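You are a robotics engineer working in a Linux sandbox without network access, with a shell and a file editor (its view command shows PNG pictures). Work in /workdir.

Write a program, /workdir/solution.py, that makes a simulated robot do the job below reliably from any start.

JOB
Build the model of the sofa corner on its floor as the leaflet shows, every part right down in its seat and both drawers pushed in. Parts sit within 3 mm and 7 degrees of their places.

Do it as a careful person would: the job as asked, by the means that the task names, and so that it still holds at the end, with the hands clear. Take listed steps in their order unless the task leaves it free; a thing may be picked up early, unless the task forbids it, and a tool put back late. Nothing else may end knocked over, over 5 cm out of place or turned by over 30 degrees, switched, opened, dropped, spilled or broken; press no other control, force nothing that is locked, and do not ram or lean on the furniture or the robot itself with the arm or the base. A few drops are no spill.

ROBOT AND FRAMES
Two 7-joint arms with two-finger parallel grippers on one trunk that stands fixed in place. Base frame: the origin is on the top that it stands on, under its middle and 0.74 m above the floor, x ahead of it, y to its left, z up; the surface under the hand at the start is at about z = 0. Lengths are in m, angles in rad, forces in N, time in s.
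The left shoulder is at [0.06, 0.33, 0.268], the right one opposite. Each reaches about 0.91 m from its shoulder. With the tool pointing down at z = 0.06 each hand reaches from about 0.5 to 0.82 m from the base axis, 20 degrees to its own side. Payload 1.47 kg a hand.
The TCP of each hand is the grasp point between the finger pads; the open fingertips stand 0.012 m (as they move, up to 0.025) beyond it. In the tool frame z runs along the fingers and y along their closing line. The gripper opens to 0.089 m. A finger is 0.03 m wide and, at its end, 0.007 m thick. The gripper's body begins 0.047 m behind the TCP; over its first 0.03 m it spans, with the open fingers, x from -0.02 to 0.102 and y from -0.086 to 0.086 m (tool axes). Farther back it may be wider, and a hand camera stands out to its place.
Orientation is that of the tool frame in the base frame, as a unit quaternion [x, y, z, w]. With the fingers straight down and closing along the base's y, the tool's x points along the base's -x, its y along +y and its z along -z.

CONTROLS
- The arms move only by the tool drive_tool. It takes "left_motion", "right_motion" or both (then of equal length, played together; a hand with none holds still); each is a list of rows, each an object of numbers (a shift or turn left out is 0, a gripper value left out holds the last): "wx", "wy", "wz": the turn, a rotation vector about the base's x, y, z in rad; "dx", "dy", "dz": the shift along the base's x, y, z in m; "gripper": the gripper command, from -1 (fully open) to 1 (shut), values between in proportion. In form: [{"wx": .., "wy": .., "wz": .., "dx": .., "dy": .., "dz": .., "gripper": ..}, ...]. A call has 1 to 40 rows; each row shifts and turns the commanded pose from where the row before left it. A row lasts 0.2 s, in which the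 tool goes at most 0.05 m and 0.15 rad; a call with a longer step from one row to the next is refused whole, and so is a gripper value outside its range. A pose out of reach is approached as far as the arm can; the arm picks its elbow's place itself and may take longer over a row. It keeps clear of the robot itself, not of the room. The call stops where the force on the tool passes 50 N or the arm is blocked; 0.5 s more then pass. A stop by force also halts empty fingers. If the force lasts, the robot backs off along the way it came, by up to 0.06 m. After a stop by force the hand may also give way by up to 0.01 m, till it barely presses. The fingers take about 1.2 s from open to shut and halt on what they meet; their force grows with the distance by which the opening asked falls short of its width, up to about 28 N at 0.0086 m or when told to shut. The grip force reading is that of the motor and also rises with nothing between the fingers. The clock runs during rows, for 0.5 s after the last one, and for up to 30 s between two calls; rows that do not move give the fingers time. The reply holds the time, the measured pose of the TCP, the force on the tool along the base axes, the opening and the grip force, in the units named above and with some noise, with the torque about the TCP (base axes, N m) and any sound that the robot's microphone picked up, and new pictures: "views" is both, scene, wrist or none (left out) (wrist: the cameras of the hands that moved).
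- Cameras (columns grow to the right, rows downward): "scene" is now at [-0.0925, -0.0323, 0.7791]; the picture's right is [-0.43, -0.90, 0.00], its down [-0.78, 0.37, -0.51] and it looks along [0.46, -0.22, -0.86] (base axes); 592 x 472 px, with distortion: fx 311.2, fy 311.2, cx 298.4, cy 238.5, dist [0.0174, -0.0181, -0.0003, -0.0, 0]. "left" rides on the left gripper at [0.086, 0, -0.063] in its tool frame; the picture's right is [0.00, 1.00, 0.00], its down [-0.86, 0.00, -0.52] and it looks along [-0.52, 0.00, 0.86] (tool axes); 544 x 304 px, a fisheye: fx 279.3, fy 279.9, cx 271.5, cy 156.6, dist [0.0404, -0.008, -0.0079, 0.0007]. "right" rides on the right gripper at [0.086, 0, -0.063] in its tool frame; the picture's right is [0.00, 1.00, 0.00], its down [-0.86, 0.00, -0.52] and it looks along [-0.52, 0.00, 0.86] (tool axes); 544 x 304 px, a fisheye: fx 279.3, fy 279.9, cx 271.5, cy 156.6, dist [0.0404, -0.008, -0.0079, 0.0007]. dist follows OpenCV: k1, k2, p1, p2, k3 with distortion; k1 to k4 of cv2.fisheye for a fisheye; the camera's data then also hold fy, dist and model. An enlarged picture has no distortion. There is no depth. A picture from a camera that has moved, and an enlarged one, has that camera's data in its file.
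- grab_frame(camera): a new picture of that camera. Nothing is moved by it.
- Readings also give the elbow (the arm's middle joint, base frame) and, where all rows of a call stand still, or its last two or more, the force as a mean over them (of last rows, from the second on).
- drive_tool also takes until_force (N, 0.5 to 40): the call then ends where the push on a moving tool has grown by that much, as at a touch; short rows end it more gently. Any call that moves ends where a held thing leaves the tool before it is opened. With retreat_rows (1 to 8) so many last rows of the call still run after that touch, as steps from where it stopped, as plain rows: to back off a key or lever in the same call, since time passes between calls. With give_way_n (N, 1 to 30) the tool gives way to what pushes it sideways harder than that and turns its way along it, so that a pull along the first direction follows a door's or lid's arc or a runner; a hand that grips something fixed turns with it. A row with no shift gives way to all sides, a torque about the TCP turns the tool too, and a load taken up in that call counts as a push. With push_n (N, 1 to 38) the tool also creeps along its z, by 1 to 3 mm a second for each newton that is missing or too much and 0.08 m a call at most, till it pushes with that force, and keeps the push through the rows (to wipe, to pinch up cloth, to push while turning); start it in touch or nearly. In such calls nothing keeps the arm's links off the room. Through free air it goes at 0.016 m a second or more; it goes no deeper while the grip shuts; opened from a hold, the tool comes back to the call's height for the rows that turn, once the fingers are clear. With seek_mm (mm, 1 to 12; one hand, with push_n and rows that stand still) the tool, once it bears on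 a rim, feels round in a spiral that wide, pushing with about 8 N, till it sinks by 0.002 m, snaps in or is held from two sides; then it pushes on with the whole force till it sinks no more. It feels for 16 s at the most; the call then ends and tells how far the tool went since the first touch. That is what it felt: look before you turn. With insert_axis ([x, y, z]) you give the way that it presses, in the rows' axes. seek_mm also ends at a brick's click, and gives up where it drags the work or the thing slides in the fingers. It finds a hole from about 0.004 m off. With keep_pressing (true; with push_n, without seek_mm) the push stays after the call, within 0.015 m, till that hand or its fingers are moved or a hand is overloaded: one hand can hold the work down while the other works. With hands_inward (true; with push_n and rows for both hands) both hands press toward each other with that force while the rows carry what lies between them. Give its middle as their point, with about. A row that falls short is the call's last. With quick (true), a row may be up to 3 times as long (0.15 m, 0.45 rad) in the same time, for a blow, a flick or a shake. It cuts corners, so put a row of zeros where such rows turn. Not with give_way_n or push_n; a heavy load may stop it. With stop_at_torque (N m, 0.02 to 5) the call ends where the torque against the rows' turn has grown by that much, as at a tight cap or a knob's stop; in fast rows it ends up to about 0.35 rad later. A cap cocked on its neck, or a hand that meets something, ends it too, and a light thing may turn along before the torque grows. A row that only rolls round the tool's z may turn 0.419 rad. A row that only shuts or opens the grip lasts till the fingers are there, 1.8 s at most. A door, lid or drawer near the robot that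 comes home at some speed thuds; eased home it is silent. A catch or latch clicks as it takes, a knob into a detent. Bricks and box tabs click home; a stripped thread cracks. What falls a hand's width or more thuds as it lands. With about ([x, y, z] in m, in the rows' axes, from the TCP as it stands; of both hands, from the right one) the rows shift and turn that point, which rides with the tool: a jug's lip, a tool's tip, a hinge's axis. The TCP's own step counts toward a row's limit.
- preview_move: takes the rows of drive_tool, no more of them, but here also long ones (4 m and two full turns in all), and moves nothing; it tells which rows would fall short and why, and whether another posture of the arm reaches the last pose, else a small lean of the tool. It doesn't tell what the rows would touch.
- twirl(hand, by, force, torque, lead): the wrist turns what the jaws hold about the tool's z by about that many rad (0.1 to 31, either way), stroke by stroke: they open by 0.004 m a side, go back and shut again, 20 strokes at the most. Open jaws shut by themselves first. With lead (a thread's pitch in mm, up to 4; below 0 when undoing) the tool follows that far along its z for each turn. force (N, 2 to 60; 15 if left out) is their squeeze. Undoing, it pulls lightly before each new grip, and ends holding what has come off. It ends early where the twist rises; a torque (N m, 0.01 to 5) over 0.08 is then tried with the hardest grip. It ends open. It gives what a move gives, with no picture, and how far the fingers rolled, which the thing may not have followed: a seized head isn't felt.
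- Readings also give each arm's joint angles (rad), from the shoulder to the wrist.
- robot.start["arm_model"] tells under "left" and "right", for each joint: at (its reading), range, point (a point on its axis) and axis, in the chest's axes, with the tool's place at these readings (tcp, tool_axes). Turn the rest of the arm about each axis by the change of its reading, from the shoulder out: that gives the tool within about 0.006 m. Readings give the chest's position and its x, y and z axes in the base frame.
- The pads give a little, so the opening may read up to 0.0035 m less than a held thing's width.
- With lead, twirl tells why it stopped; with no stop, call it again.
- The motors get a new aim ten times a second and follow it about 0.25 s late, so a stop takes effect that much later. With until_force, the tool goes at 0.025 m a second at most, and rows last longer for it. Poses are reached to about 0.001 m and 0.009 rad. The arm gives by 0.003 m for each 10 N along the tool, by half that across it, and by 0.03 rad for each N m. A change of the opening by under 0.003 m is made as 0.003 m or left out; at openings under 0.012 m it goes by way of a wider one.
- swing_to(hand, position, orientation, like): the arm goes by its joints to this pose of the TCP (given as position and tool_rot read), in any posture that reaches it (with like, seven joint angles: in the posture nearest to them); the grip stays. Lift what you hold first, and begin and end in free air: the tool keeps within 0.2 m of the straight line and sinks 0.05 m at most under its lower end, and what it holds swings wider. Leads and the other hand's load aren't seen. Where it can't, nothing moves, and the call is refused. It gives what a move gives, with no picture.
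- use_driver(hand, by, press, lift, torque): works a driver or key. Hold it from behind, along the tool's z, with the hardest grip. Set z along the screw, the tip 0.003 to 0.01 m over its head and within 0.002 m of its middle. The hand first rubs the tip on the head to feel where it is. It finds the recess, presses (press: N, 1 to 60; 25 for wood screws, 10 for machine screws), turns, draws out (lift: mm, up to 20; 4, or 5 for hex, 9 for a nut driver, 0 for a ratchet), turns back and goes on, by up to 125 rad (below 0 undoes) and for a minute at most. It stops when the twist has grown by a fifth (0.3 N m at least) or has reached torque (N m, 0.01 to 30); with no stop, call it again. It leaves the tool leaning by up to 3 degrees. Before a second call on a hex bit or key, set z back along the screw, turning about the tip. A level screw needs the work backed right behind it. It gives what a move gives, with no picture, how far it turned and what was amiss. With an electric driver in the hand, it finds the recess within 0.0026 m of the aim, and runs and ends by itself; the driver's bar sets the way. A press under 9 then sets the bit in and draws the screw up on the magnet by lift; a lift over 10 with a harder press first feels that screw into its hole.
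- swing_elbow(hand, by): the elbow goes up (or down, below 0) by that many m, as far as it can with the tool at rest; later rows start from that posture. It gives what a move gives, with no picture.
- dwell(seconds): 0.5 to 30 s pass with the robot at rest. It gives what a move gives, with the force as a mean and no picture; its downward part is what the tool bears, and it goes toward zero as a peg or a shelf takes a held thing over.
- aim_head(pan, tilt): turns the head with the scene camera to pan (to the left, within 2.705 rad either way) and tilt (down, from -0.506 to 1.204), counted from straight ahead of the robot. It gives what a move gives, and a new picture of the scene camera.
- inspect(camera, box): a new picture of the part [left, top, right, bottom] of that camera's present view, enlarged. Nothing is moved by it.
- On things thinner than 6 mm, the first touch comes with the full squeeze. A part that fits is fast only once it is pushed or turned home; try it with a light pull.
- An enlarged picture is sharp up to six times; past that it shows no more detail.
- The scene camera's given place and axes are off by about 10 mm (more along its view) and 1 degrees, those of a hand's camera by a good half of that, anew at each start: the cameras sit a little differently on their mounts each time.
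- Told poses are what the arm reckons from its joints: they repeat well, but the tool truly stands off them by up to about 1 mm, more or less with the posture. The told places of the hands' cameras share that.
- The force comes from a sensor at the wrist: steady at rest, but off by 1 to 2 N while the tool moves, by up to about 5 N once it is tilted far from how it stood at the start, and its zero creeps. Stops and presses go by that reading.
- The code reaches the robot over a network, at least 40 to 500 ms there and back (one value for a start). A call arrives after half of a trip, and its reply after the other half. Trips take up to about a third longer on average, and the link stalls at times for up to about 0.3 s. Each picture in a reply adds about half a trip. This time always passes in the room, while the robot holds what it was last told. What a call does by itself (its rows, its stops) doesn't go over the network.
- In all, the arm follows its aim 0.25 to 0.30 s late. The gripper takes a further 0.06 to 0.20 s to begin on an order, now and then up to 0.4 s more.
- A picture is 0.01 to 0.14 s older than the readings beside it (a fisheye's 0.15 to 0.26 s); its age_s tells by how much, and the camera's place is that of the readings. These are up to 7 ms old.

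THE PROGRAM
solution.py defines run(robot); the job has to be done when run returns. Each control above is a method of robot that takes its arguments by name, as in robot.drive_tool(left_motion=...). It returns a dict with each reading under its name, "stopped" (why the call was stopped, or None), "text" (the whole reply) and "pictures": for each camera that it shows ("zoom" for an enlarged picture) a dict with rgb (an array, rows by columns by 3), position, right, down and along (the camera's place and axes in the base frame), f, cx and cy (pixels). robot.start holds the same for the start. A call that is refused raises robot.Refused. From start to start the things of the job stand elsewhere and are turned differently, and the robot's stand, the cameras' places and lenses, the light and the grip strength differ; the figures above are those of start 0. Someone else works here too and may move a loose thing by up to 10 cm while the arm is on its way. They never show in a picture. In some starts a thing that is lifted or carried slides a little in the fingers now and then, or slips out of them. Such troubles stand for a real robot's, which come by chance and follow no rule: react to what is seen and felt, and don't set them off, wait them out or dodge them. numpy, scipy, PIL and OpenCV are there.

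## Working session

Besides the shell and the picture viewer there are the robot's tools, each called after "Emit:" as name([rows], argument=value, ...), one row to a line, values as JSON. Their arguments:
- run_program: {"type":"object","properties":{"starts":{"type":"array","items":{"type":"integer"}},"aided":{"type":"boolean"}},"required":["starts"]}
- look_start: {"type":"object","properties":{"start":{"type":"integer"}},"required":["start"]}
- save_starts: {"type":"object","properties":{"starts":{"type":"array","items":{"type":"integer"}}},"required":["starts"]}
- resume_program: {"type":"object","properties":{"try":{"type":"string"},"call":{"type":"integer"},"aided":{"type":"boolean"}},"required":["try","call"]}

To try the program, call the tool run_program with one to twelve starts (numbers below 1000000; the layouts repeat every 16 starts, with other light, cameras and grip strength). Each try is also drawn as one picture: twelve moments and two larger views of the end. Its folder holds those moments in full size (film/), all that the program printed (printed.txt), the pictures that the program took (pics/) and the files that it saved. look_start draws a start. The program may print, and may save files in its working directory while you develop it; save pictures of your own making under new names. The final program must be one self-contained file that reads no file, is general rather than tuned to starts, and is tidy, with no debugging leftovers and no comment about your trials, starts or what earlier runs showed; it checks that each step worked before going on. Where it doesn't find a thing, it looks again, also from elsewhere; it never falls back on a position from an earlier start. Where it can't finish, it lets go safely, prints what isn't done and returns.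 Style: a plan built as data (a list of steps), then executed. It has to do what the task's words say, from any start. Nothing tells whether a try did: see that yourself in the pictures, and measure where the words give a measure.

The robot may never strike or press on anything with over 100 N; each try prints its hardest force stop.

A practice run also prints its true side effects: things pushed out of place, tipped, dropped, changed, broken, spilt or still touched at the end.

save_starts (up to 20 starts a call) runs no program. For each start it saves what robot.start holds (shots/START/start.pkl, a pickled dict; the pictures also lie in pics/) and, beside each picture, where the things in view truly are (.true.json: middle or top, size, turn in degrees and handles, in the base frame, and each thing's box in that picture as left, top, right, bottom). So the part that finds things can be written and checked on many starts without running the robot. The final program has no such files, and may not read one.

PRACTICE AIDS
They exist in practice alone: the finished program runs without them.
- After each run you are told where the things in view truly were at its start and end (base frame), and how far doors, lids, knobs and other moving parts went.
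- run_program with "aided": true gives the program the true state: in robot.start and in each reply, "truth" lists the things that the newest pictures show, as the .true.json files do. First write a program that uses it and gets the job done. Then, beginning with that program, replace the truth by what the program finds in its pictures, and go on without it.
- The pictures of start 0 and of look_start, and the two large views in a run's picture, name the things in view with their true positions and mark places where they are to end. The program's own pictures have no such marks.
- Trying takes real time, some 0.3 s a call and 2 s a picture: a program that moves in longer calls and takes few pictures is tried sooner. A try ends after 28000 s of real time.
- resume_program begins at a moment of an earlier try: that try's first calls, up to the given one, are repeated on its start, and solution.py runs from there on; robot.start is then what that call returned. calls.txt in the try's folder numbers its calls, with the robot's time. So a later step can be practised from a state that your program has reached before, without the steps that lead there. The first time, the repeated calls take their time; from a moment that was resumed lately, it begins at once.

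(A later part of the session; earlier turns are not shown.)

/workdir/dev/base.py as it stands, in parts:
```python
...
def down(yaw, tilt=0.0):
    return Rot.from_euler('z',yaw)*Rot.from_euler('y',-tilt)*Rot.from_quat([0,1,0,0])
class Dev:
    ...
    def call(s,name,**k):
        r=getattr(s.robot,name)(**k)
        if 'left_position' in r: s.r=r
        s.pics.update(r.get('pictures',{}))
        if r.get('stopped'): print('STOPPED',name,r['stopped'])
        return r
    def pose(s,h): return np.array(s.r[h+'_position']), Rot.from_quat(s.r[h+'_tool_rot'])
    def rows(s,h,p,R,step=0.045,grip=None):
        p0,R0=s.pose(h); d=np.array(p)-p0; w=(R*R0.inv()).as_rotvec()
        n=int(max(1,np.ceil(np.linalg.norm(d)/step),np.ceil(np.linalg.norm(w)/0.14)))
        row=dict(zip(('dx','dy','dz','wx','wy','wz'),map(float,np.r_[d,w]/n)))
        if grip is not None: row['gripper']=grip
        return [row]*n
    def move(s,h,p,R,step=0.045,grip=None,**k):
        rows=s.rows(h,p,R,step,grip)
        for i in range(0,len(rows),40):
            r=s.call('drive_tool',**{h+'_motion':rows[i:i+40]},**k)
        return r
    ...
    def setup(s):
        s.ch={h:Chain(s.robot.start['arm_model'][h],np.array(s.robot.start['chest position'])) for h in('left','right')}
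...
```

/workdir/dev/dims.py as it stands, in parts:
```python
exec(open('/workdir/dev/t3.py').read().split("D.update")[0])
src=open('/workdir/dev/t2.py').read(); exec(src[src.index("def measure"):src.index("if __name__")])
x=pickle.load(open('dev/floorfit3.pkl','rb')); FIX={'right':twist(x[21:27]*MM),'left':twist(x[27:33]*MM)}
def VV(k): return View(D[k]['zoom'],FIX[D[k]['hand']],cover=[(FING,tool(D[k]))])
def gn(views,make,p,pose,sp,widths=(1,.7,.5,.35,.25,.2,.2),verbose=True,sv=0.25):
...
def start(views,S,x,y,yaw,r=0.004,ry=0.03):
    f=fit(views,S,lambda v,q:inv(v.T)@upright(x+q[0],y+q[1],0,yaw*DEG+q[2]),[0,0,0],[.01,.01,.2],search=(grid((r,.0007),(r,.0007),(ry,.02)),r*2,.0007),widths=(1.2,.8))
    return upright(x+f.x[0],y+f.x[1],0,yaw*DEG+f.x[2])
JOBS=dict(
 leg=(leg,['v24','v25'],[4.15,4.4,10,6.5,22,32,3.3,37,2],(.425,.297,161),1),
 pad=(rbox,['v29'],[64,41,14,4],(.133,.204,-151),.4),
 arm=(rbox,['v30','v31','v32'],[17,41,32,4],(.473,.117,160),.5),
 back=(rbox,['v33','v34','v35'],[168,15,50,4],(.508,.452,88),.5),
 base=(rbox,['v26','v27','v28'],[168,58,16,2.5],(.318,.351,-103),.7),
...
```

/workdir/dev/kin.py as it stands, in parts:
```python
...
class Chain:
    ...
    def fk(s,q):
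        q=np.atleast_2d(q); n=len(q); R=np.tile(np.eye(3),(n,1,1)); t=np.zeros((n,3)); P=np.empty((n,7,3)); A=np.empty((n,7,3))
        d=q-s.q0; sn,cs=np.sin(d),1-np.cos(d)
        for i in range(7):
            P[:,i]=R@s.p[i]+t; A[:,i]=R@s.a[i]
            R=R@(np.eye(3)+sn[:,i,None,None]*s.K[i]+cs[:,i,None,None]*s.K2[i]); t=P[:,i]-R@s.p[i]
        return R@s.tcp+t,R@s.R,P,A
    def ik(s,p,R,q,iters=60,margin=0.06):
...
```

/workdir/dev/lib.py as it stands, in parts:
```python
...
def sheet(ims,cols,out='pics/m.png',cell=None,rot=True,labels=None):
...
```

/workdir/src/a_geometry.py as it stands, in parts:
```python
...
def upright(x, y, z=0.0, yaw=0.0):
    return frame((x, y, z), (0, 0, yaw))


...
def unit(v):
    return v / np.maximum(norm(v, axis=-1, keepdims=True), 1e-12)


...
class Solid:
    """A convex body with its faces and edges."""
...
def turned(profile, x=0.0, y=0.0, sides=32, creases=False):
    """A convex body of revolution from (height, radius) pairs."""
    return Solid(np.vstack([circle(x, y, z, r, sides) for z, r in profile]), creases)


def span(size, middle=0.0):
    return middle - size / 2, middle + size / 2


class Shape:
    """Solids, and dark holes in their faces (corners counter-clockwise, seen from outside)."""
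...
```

View /workdir/pics/m.png

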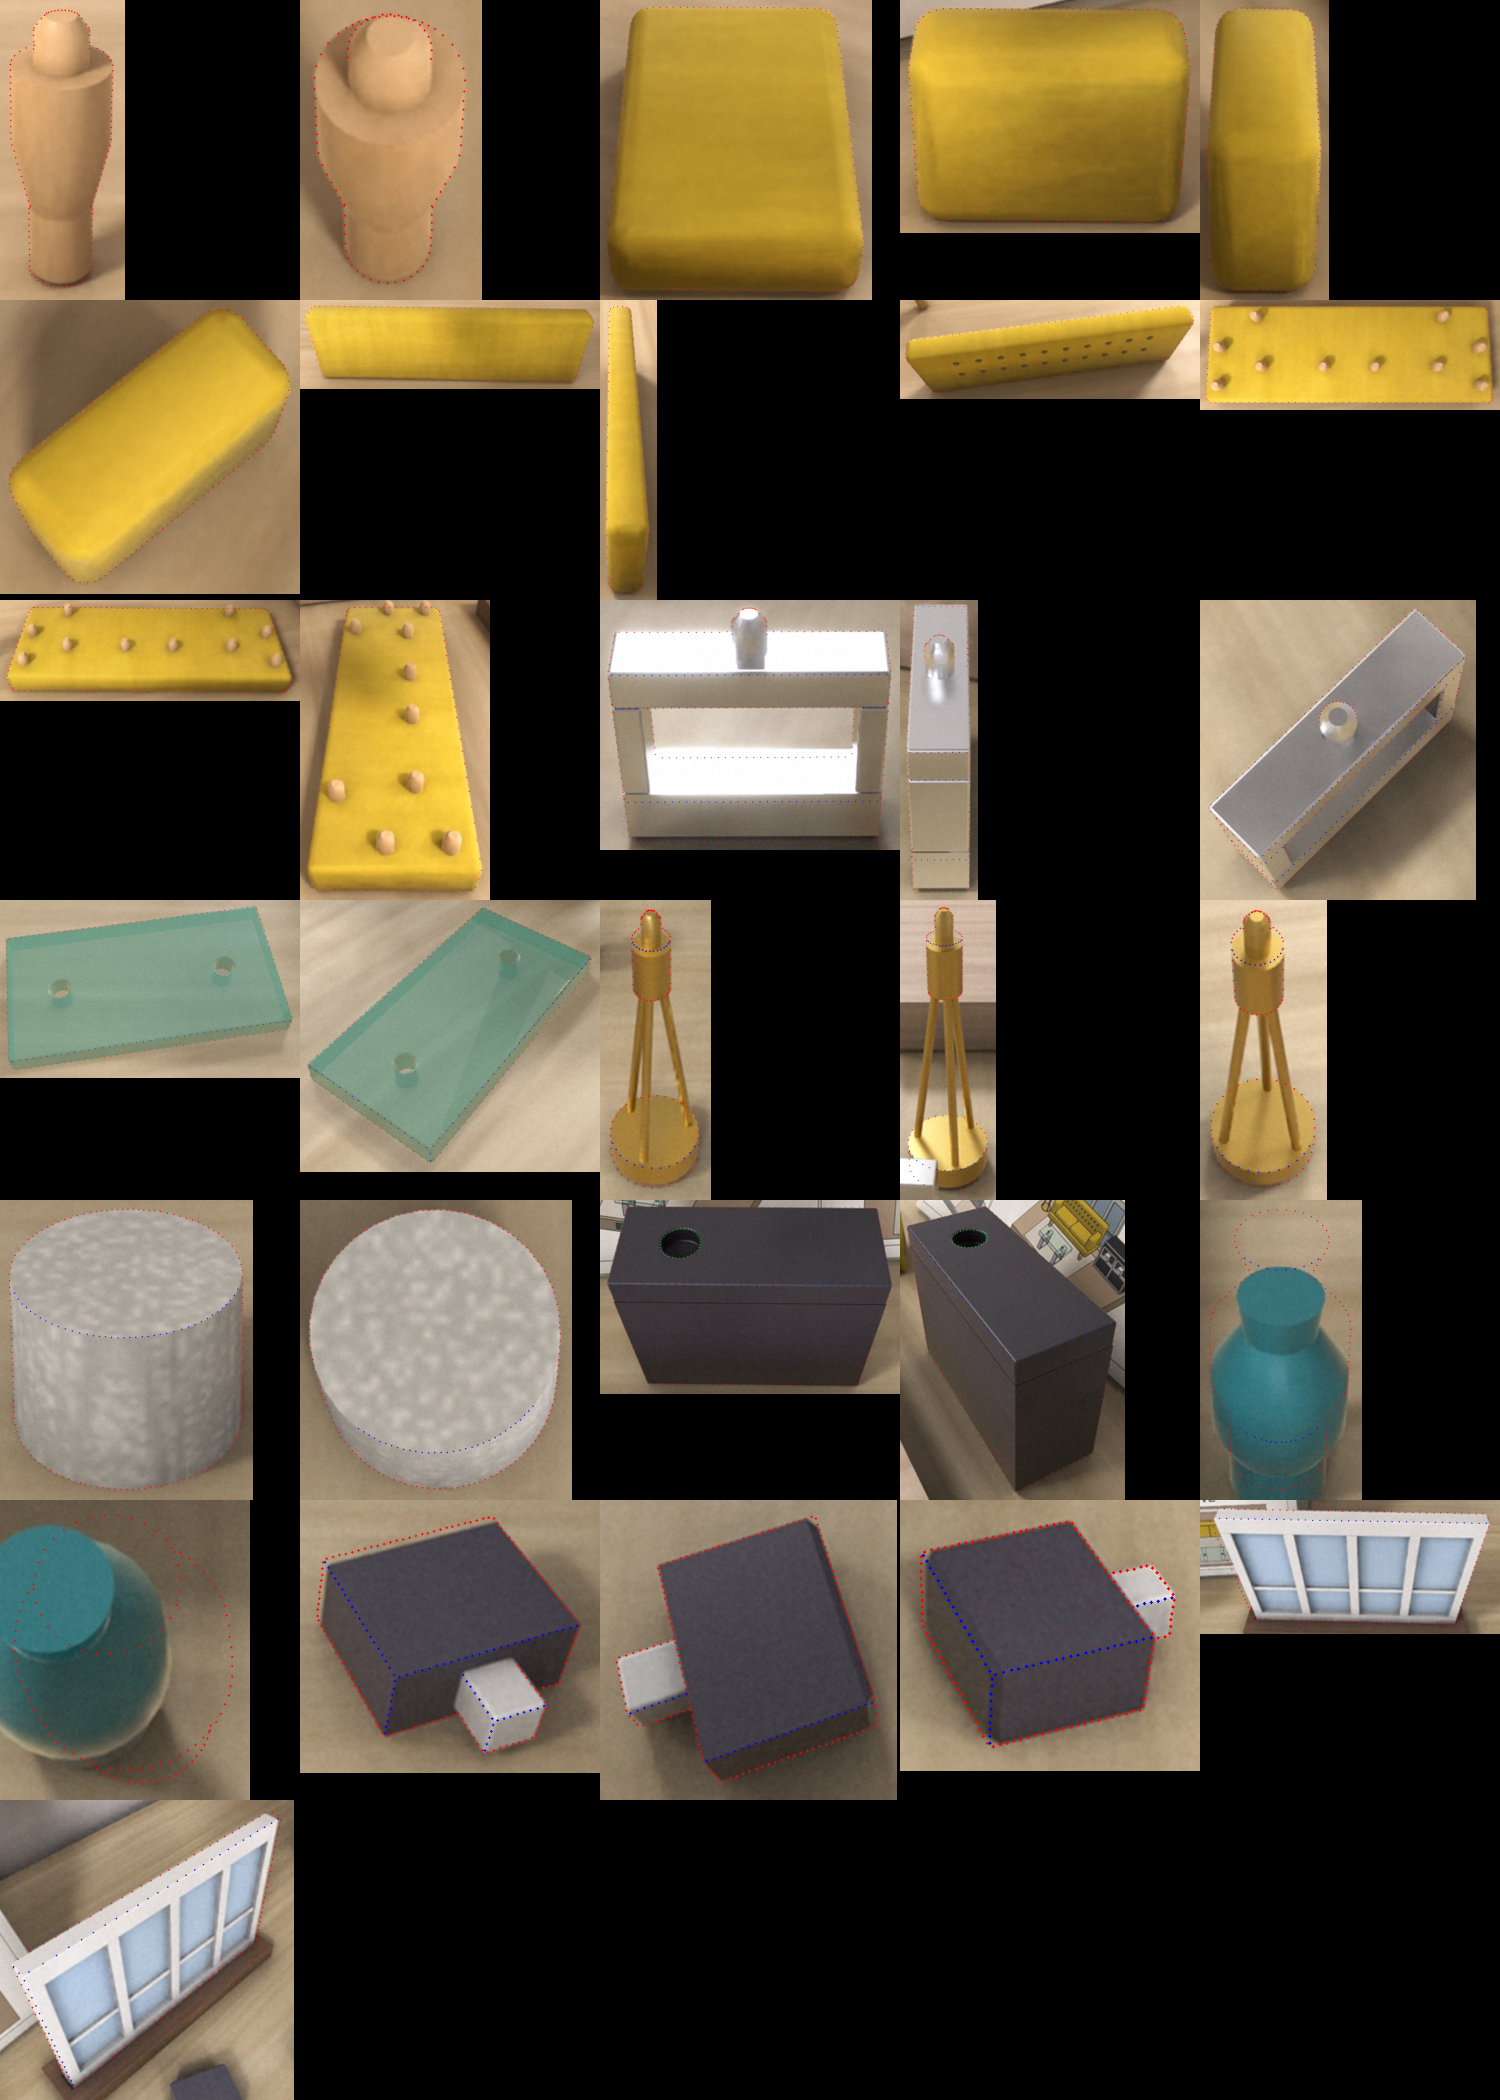

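```bash
cd /workdir && cat > dev/t7.py <<'EOF'
exec(open('/workdir/dev/dims.py').read().split("if __name__")[0])
ims=[]
V=[VV(k) for k in ('v17','v18')]
def ray(v,px): return unit(v.T[:3,:3]@np.r_[(np.array(px)-v.centre)/v.focal,1])
# top centre of the vase
pts=[]
for v,px in zip(V,[(195,179),(426-353,199)]):
    pts.append((v.eye,ray(v,543-np.array(px)/0.65)))
A=sum(np.eye(3)-np.outer(d,d) for e,d in pts); b=sum((np.eye(3)-np.outer(d,d))@e for e,d in pts); t=np.linalg.solve(A,b); print('vase top',t*1e3)
h=t[2]*1e3
ims+=gn(V,vase,[7,9,7,16,9.5,25,h-7,4.2,5.7,h],upright(t[0],t[1]),2,widths=(1.5,1,1,.7,.7,.5,.35,.25,.2,.2))[1]
def base(p):
    a,b,c,d,e,f,g,h,r,z,t,H=p
    return Shape([box(span(167.8),span(57.8),(0,16),rounded=3)]+[turned([(16,r),(z,r),(H,t)],s*x,y,sides=16) for s in(-1,1) for x,y in((a,b),(c,b),(d,e),(d,f),(g,h))])
V=[VV(k) for k in ('v26','v27','v28')]
ims+=gn(V,base,[15,-8,52,75.5,-19,3,55,21.5,3,22,1.5,24],upright(.31794,.35156,0,-103.1*DEG),1.5,widths=(1.5,1,1,.7,.5,.35,.25,.2))[1][:1]
V=[VV(k) for k in ('v10','v11','v12')]
ims+=gn(V,stand,[16,11.3,5.8,82,100,2.9,109.8,1.5],upright(.2349,-.2051),1.5)[1][:1]
V=[VV(k) for k in ('v05','v06','v07')]
ims+=gn(V,trestle,[12,48,41.5,7.4,12,5,3,48,1.5],upright(.15327,-.09532,0,-74.7*DEG),1)[1][:1]
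def drawer2(p):
    a,b,h,k,l,z0,z1,c,e=p
    return Shape([Solid([(i*(a/2-d),y,h/2+j*(h/2-d)) for i in(-1,1) for j in(-1,1) for y,d in((24-b,0),(24-e,0),(24,c))]),box(span(k),(24-b-l,24-b),(z0,z1))])
V=[VV(k) for k in ('v19','v20','v21')]
ims+=gn(V,drawer2,[43,35,20,12,13,4,16,2,2.5],upright(.34757,-.36063,0,-71.1*DEG),1)[1][1:2]
sheet(ims,3,cell=400)
EOF
python3 dev/t7.py
```

```text
Traceback (most recent call last):
  File "/workdir/dev/t7.py", line 1, in <module>
    exec(open('/workdir/dev/dims.py').read().split("if __name__")[0])
    ~~~~^^^^^^^^^^^^^^^^^^^^^^^^^^^^^^^^^^^^^^^^^^^^^^^^^^^^^^^^^^^^^
  File "<string>", line 2
    src=open('/workdir/dev/t2.py').read(); exec(src[src.index("def measure"):src.index("
                                                                                       ^
SyntaxError: unterminated string literal (detected at line 2)
```

View /workdir/pics/m.png

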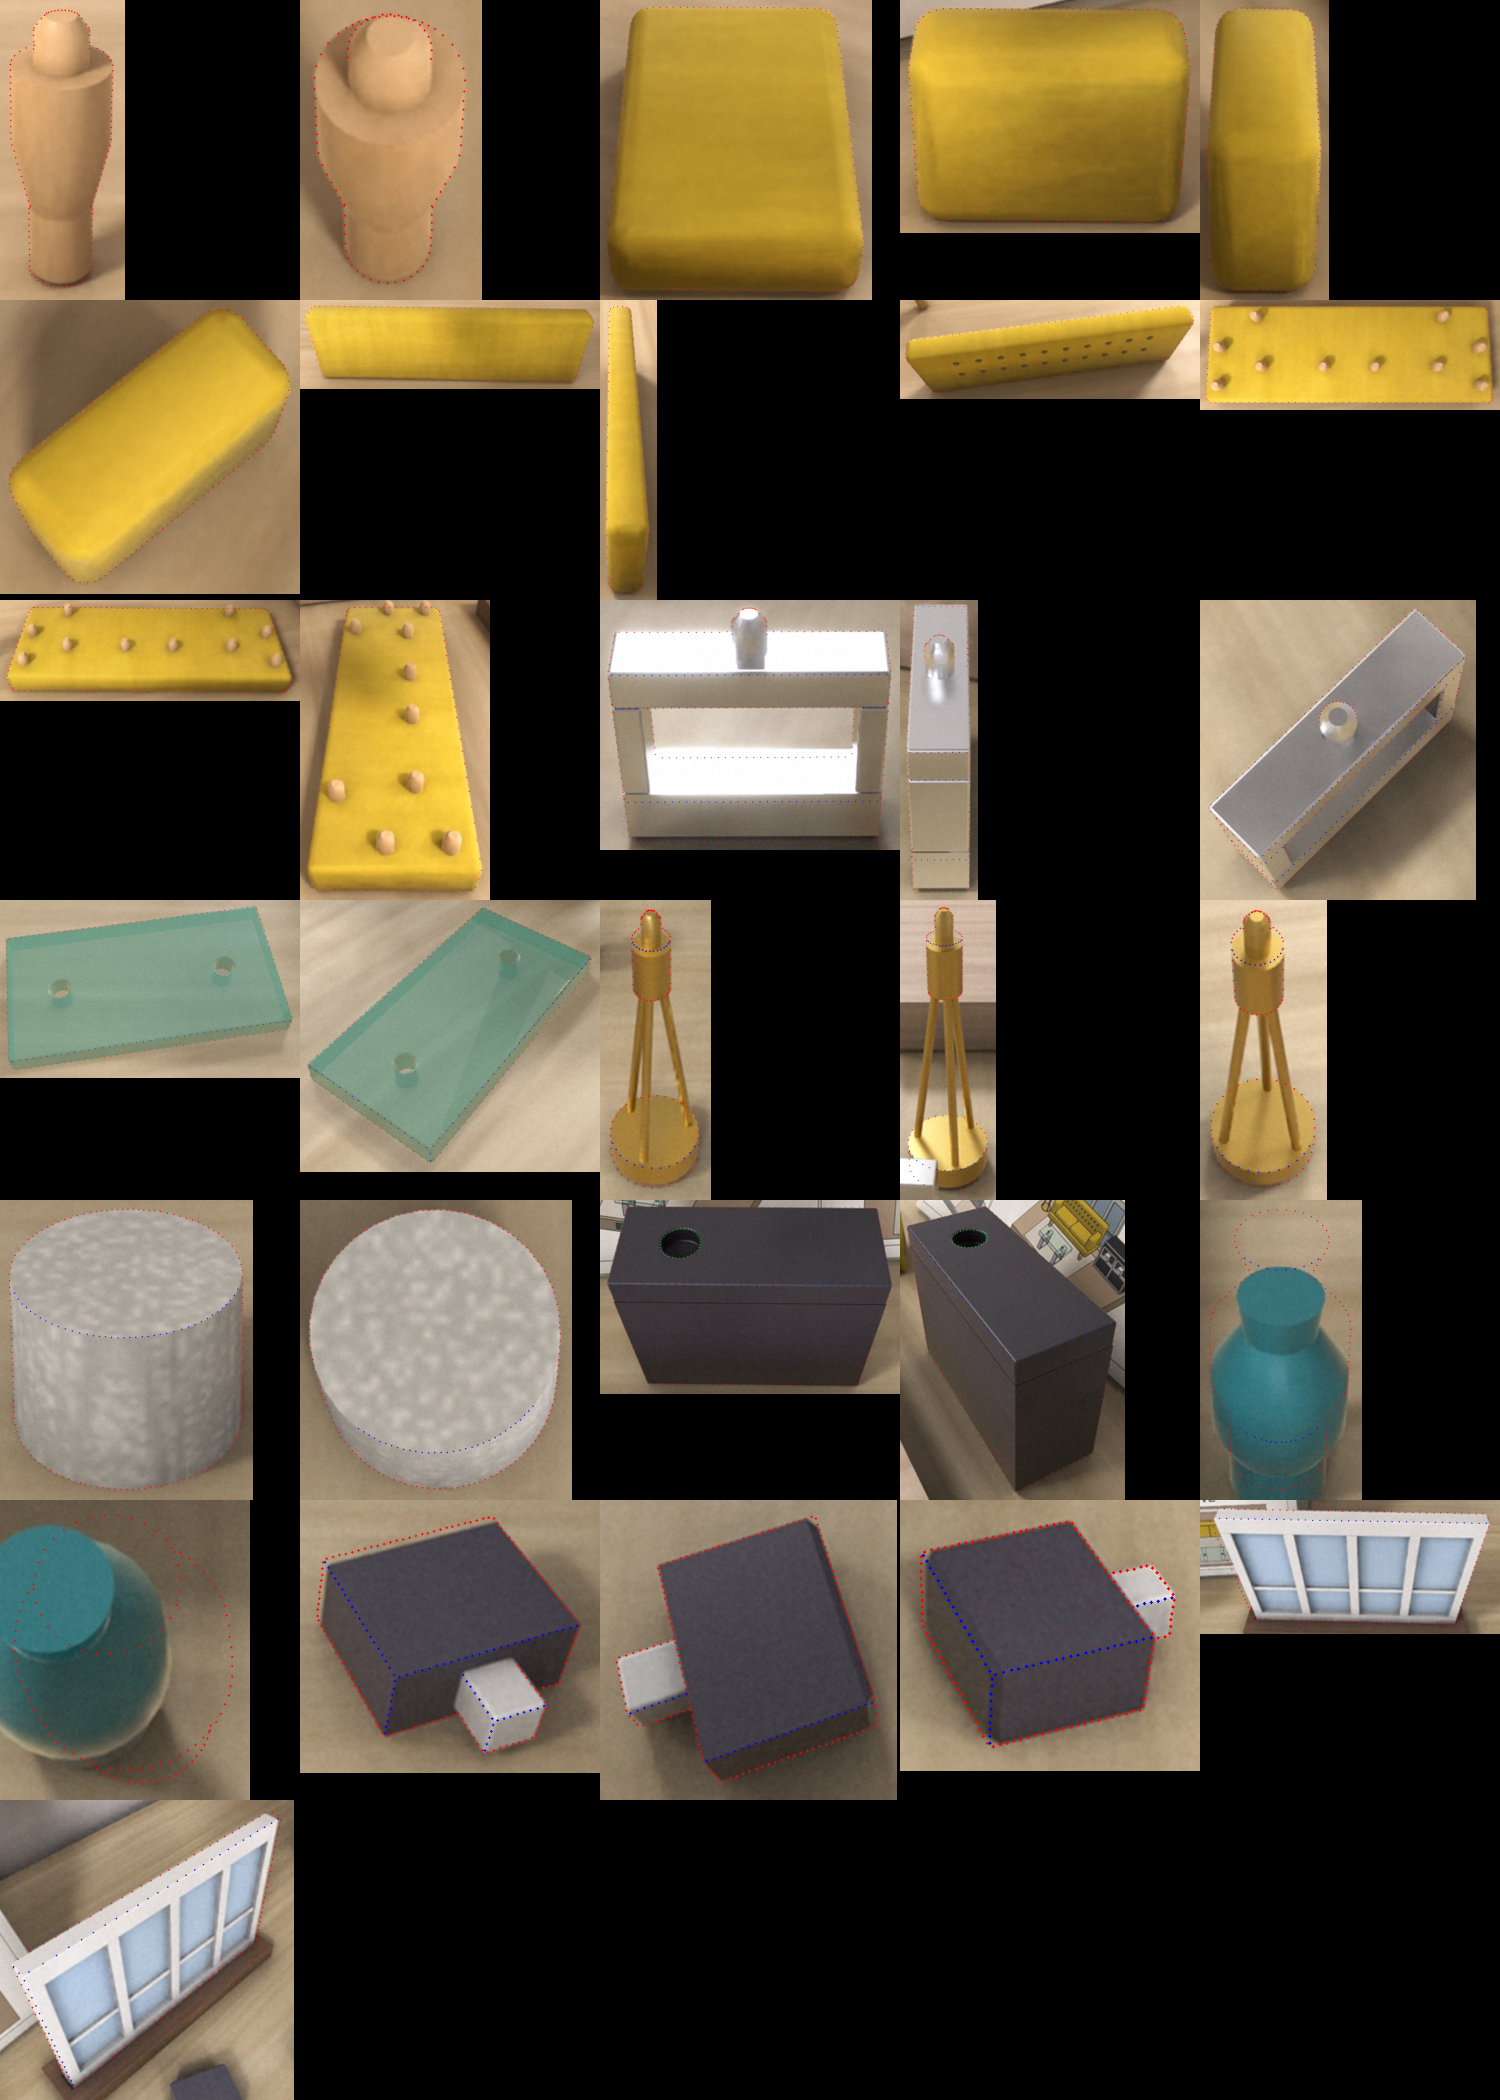

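```bash
cd /workdir && sed -i '1s/.*/exec(open("\/workdir\/dev\/dims.py").read().split("\\nif __name__")[0])/' dev/t7.py && rm pics/m.png && python3 dev/t7.py
```

```text
vase top [ 333.69 -169.24   36.62]
[ 6.66  8.2   6.32 13.6   9.47 23.82 30.54  4.67  5.84 36.71] pose [ 333.9 -169.1] -0.1 res 0.27
[ 14.7   -8.21  50.67  75.19 -19.18   2.8   54.93  21.18   3.03  21.79   1.8   23.72] pose [317.96 351.51] -103.1 res 0.15
[ 15.93  11.46   5.87  82.16 100.14   2.9  109.82   1.62] pose [ 234.89 -205.1 ] 0.1 res 0.23
[12.01 47.9  41.39  7.36 12.56  4.86  2.99 47.86  1.39] pose [153.34 -95.25] -74.7 res 0.31
[42.83 35.02 19.73 12.01 12.99  4.56 15.29  2.13  2.21] pose [ 347.51 -360.69] -71.0 res 0.09
```

View /workdir/pics/m.png

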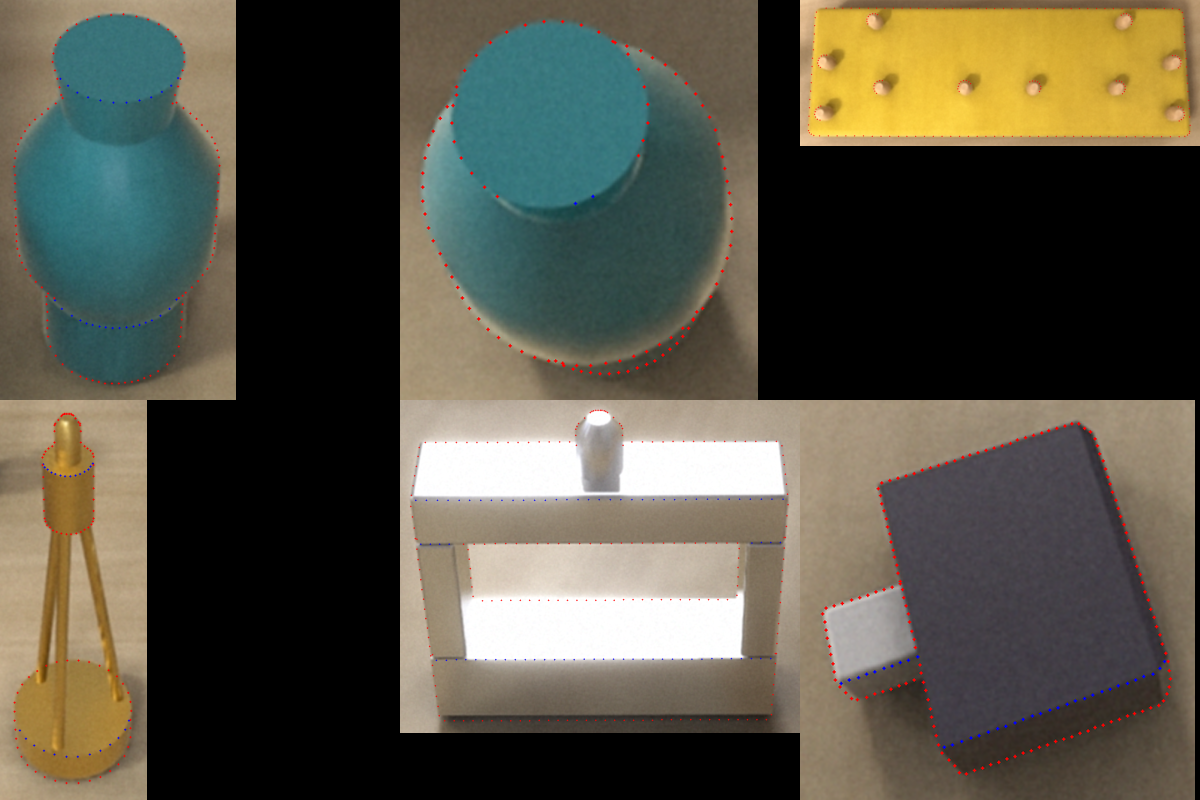

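```bash
cd /workdir
cat dev/kin.py dev/base.py > solution.py; cat >> solution.py <<'EOF'
def run(robot):
    d=Dev(robot); d.setup(); r=np.radians; log=[]
    def mv(h,p,R):
        q0=d.r[h+'_joint angles']; p0,R0=d.pose(h); t0=d.r['time_s']; rows=d.rows(h,p,R)
        pv=robot.preview_move(**{h+'_motion':rows[:40]})
        o=d.move(h,p,R); log.append((h,q0,p0,R0.as_matrix(),p,R.as_matrix(),o[h+'_joint angles']))
        print(h,p,'err',np.round((d.pose(h)[0]-p)*1e3,1),len(rows),round(o['time_s']-t0,1),'PV',{k:v for k,v in pv.items() if k not in('pictures',)} if len(log)<2 else pv['text'][:330])
    def sw(h,q):
        c=d.ch[h]; p,R,_,_=c.fk(np.array(q,float)); t0=d.r['time_s']; q0=np.array(d.r[h+'_joint angles'])
        try:
            o=d.call('swing_to',hand=h,position=p[0].tolist(),orientation=Rot.from_matrix(R[0]).as_quat().tolist(),like=list(q))
            print('swing',p[0].round(2),'dq',np.abs(q-q0).max().round(2),'t',round(o['time_s']-t0,1),'qerr',np.abs(np.array(o[h+'_joint angles'])-q).max().round(3))
        except robot.Refused as e: print('refused',q,e)
    sw('right',[-1.4,0,0,1.75,0,1.39,0])
    sw('left',[0,0,0,1.75,0,1.39,-2.0]); sw('left',[0,0,0,1.75,0,1.39,0.0]); sw('left',[0.5,0,0,1.75,0,1.39,0.0]); sw('left',[0.0,0,0,1.75,0,1.39,0.0])
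    h='left'; mv(h,[0.45,0.45,0.2],down(r(180))); mv(h,[0.35,0.0,0.2],down(r(180))); mv(h,[0.35,-0.2,0.25],down(r(120))); mv(h,[0.25,0.2,0.15],down(r(150),-0.5))
    mv(h,[0.12,0.17,0.12],down(r(150))); mv(h,[0.2,0.33,0.12],down(r(180))); mv(h,[0.16,0.33,0.12],down(r(180))); mv(h,[0.4,0.33,0.15],down(r(180))); mv(h,[0.4,0.33,0.15],down(r(40))); mv(h,[0.4,0.33,0.15],down(r(-40)));  mv(h,[0.4,0.33,0.35],down(r(90)))
    sw('left',[-1.4,0,0,1.75,0,1.39,0])
    sw('right',[0,0,0,1.75,0,1.39,0])
    h='right'; mv(h,[0.3,-0.5,0.2],down(r(120))); mv(h,[0.35,0.1,0.15],down(r(120))); mv(h,[0.16,0.3,0.15],down(r(120))); mv(h,[0.12,-0.1,0.15],down(r(180))); mv(h,[0.3,-0.3,0.2],down(r(180),0.5)); mv(h,[0.1,-0.5,0.12],down(r(90),0.5)); mv(h,[0.1,-0.43,0.1],down(r(110),0.5))
    pickle.dump(log,open('log.pkl','wb'))
EOF
```

```text
(no output)
```

Emit:
run_program(starts=[4], aided=true)

```text
start 4: the program ran to its end; ended at 72 s after 43 calls; force stops 0; side effects: none; picture: runs/009_start4/film.png
truly, at the start (base frame, m): model sofa leg middle [0.425, 0.297, 0.02], turned 161.0 degrees; model sofa leg middle [0.332, 0.465, 0.02], turned -76.0 degrees; model sofa leg middle [0.435, 0.361, 0.02], turned -34.0 degrees; model sofa leg middle [0.161, 0.322, 0.02], turned -122.0 degrees; model sofa base middle [0.318, 0.351, 0.012], turned -103.0 degrees; model seat pad middle [0.206, 0.516, 0.007], turned 77.0 degrees; model armrest middle [0.29, 0.507, 0.016], turned 122.0 degrees; model seat pad middle [0.133, 0.204, 0.007], turned -151.0 degrees; model armrest middle [0.473, 0.117, 0.016], turned 160.0 degrees; model sofa back middle [0.508, 0.452, 0.025], turned 88.0 degrees; model table trestle middle [0.153, -0.095, 0.025], turned -75.0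 degrees; model table trestle middle [0.208, -0.25, 0.025], turned -94.0 degrees; model table top middle [0.069, -0.144, 0.005], turned 99.0 degrees; model lamp stand middle [0.234, -0.205, 0.056], turned -166.0 degrees; model lampshade middle [0.361, -0.447, 0.014], turned -4.0 degrees; model sideboard middle [0.477, -0.032, 0.039], turned 89.0 degrees
truly, at the end (base frame, m): model sofa leg middle [0.425, 0.297, 0.02], turned 161.0 degrees; model sofa leg middle [0.332, 0.465, 0.02], turned -76.0 degrees; model sofa leg middle [0.435, 0.361, 0.02], turned -34.0 degrees; model sofa leg middle [0.161, 0.322, 0.02], turned -122.0 degrees; model sofa base middle [0.318, 0.351, 0.012], turned -103.0 degrees; model seat pad middle [0.206, 0.516, 0.007], turned 77.0 degrees; model armrest middle [0.29, 0.507, 0.016], turned 122.0 degrees; model seat pad middle [0.133, 0.204, 0.007], turned -151.0 degrees; model armrest middle [0.473, 0.117, 0.016], turned 160.0 degrees; model sofa back middle [0.508, 0.452, 0.025], turned 88.0 degrees; model table trestle middle [0.153, -0.095, 0.025], turned -75.0 degrees; model table trestle middle [0.208, -0.25, 0.025], turned -94.0 degrees; model table top middle [0.069, -0.144, 0.005], turned 99.0 degrees; model lamp stand middle [0.234, -0.205, 0.056], turned -166.0 degrees; model lampshade middle [0.361, -0.447, 0.014], turned -4.0 degrees; model sideboard middle [0.477, -0.032, 0.039], turned 89.0 degrees
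_z': [0.0, 0.009]}, {'name': 'model lamp stand', 'centre': [0.234, -0.205, 0.056], 'size': [0.032, 0.032, 0.112], 'yaw': -166.0, 'tilt': 0, 'foot_top_z': [0.0, 0.112]}, {'name': 'model lampshade', 'centre': [0.361, -0.447, 0.014], 'size': [0.035, 0.035, 0.027], 'yaw': -4.0, 'tilt': 0, 'foot_top_z': [0.0, 0.027]}, {'name': 'model sideboard', 'centre': [0.477, -0.032, 0.039], 'size': [0.1, 0.04, 0.078], 'yaw': 89.0, 'tilt': 0, 'foot_top_z': [0.0, 0.078]}]}
left [0.35, 0.0, 0.2] err [ 0.2  1.2 -0.1] 11 4.1 PV every row is in reach
left [0.35, -0.2, 0.25] err [ 0.3 -0.9  0.6] 8 3.3 PV every row is in reach
left [0.25, 0.2, 0.15] err [  5.7 -21.4   5.2] 10 4.7 PV left hand would fall short: row 10 (row 10: joint 2, 4 at its end (1 is at the shoulder); short by 0.022 m and 0.035 rad; another posture of the arm reaches the last pose)
left [0.12, 0.17, 0.12] err [-0.2  1.1  0. ] 4 2.0 PV every row is in reach
left [0.2, 0.33, 0.12] err [-37.  -72.1  -0.2] 4 1.5 PV left hand would fall short: row 3, 4 (row 3: the arm would meet the robot's body; short by 0.036 m and 0.105 rad; another posture of the arm reaches the last pose)
left [0.16, 0.33, 0.12] err [  3.4 -72.5  -0.2] 2 1.2 PV left hand would fall short: row 1, 2 (row 1: the arm would meet the robot's body; short by 0.036 m and 0.122 rad; no clear posture reaches the last pose from here; it does with the tool turned by [0.0, 0.262, 0.0] rad about the base axes)
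left [0.4, 0.33, 0.15] err [-0.1  0.4  0. ] 6 2.1 PV every row is in reach
left [0.4, 0.33, 0.15] err [0.2 0.4 0.1] 18 4.6 PV every row is in reach
left [0.4, 0.33, 0.15] err [0.  0.4 0. ] 10 2.9 PV every row is in reach
left [0.4, 0.33, 0.35] err [ 0.1 -0.1  1.4] 17 4.5 PV every row is in reach
swing [0.14 0.8  0.33] dq 2.92 t 4.2 qerr 0.122
swing [ 0.54 -0.33  0.33] dq 1.0 t 2.8 qerr 0.257
right [0.3, -0.5, 0.2] err [-0.2 -0.4 -0.4] 8 2.7 PV every row is in reach
right [0.35, 0.1, 0.15] err [0.7 1.2 0.5] 14 4.6 PV every row is in reach
right [0.16, 0.3, 0.15] err [ 65.4 -67.8  -0.1] 7 2.0 PV right hand would fall short: row 5, 6, 7 (row 5: the arm would meet the other arm; short by 0.016 m and 0.0 rad; no clear posture reaches the last pose from here)
right [0.12, -0.1, 0.15] err [-1.2  1.2  1. ] 8 3.3 PV every row is in reach
right [0.3, -0.3, 0.2] err [ 1.3 -0.6 -0.3] 7 2.4 PV every row is in reach
right [0.1, -0.5, 0.12] err [-1.7  0.9  0.4] 12 3.3 PV every row is in reach
right [0.1, -0.43, 0.1] err [ 0.3  0.  -0.1] 3 1.6 PV every row is in reach
```

```bash
cd /workdir && cut -c1-420 runs/009_start4/printed.txt | head -12; cat > dev/t8.py <<'EOF'
import sys; sys.path.insert(0,'dev')
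from kin import *; import pickle
np.set_printoptions(precision=2,suppress=True,linewidth=150)
d=pickle.load(open('shots/4/start.pkl','rb')); C={h:Chain(d['arm_model'][h],np.array(d['chest position'])) for h in('left','right')}
for h,q0,p0,R0,p,R,q1 in pickle.load(open('runs/009_start4/log.pkl','rb')):
    q=np.array([q0]); w=Rot.from_matrix(R@R0.T).as_rotvec()
    for t in np.linspace(0,1,30): q,e=C[h].ik(p0+t*(np.array(p)-p0),Rot.from_rotvec(t*w).as_matrix()@R0,q,iters=3,margin=0.02)
    print(h[0],np.array(q1),q[0]-q1)
EOF
python3 dev/t8.py
```

```text
swing [ 0.14 -0.8   0.33] dq 2.46 t 3.6 qerr 0.396
swing [0.54 0.33 0.33] dq 1.44 t 2.6 qerr 0.12
swing [0.54 0.33 0.33] dq 2.0 t 3.1 qerr 0.112
swing [0.48 0.1  0.33] dq 0.39 t 1.6 qerr 0.148
swing [0.54 0.33 0.33] dq 0.36 t 1.5 qerr 0.099
left [0.45, 0.45, 0.2] err [-0.4 -1.1  0. ] 5 1.9 PV {'stopped': None, 'text': 'every row is in reach', 'every row is in reach': '', 'truth': [{'name': 'model sofa leg', 'centre': [0.425, 0.297, 0.02], 'size': [0.013, 0.013, 0.039], 'yaw': 161.0, 'tilt': 0, 'foot_top_z': [0.0, 0.039]}, {'name': 'model sofa leg', 'centre': [0.332, 0.465, 0.02], 'size': [0.013, 0.013, 0.039], 'yaw': -76.0, 'tilt': 0, 'foot_top_z': [0.0
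left [0.35, 0.0, 0.2] err [ 0.2  1.2 -0.1] 11 4.1 PV every row is in reach
left [0.35, -0.2, 0.25] err [ 0.3 -0.9  0.6] 8 3.3 PV every row is in reach
left [0.25, 0.2, 0.15] err [  5.7 -21.4   5.2] 10 4.7 PV left hand would fall short: row 10 (row 10: joint 2, 4 at its end (1 is at the shoulder); short by 0.022 m and 0.035 rad; another posture of the arm reaches the last pose)
left [0.12, 0.17, 0.12] err [-0.2  1.1  0. ] 4 2.0 PV every row is in reach
left [0.2, 0.33, 0.12] err [-37.  -72.1  -0.2] 4 1.5 PV left hand would fall short: row 3, 4 (row 3: the arm would meet the robot's body; short by 0.036 m and 0.105 rad; another posture of the arm reaches the last pose)
left [0.16, 0.33, 0.12] err [  3.4 -72.5  -0.2] 2 1.2 PV left hand would fall short: row 1, 2 (row 1: the arm would meet the robot's body; short by 0.036 m and 0.122 rad; no clear posture reaches the last pose from here; it does with the tool turned by [0.0, 0.262, 0.0] rad about the base axes)
l [-0.13 -0.18 -0.16  2.32 -0.04  0.99 -0.27] [ 0.09  0.   -0.09 -0.01 -0.02  0.01  0.01]
l [ 0.28 -0.08  0.55  2.2   0.05  1.02  0.81] [-0.01 -0.    0.01  0.    0.   -0.01 -0.  ]
l [ 0.59  0.55  0.68  1.34 -0.34  1.37  0.22] [-0.01 -0.    0.01  0.01 -0.01 -0.01  0.  ]
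l [ 1.63 -2.02 -0.94  3.16 -1.36  1.77  0.96] [-1.04  0.08  1.29 -0.02  1.7  -0.54 -0.97]
l [ 1.99 -1.56 -0.86  3.07 -0.86  1.6   1.42] [ 0.07 -0.07 -0.04 -0.01 -0.05  0.07  0.06]
l [ 1.38 -1.96 -0.81  3.16 -0.8   1.95  1.16] [-0.43 -0.04 -0.1  -0.05 -0.12  0.08 -0.24]
l [ 1.39 -1.96 -0.81  3.16 -0.8   1.95  1.16] [-0.84 -0.05  0.21 -0.02  0.23  0.04 -0.56]
l [ 1.55 -1.49 -1.18  2.49 -1.21  1.74  0.95] [ 0.08 -0.16  0.03 -0.01 -0.07  0.15  0.05]
l [ 1.65 -1.7  -1.13  2.48 -1.29  1.94 -1.43] [ 0.03 -0.06  0.02 -0.   -0.02  0.06  0.01]
l [ 1.66 -1.71 -1.12  2.48 -1.3   1.96 -2.83] [ 0.06 -0.11  0.04 -0.01 -0.05  0.11  0.03]
l [ 1.52 -1.04 -0.83  2.06 -0.73  1.86 -0.78] [ 0.   -0.01 -0.    0.   -0.   -0.   -0.  ]
r [-0.59 -0.59 -0.02  2.66 -0.02  1.07  0.44] [-0.02  0.    0.02 -0.    0.01  0.   -0.01]
r [ 0.04  0.46  1.05  1.94 -0.47  1.02  2.35] [-0.02  0.01  0.02  0.   -0.01  0.    0.01]
r [ 0.56  0.67  0.93  1.62 -0.58  1.15  2.69] [ 0.29  0.17 -0.06 -0.3  -0.06  0.12  0.11]
r [-1.01  1.06  2.35  2.86 -0.7   1.26  1.93] [-0.02 -0.01  0.01  0.    0.01 -0.01 -0.02]
r [-1.42  1.41  2.    2.33 -0.69  2.01  1.12] [-0.    0.    0.01  0.01 -0.    0.    0.01]
r [-3.06  1.88  1.89  2.64 -0.9   2.15  1.39] [ 0.03  0.02 -0.   -0.01 -0.01  0.01  0.01]
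r [-3.06  1.96  1.83  2.85 -0.9   2.24  1.27] [ 0.02  0.08 -0.   -0.01 -0.    0.06  0.05]
```

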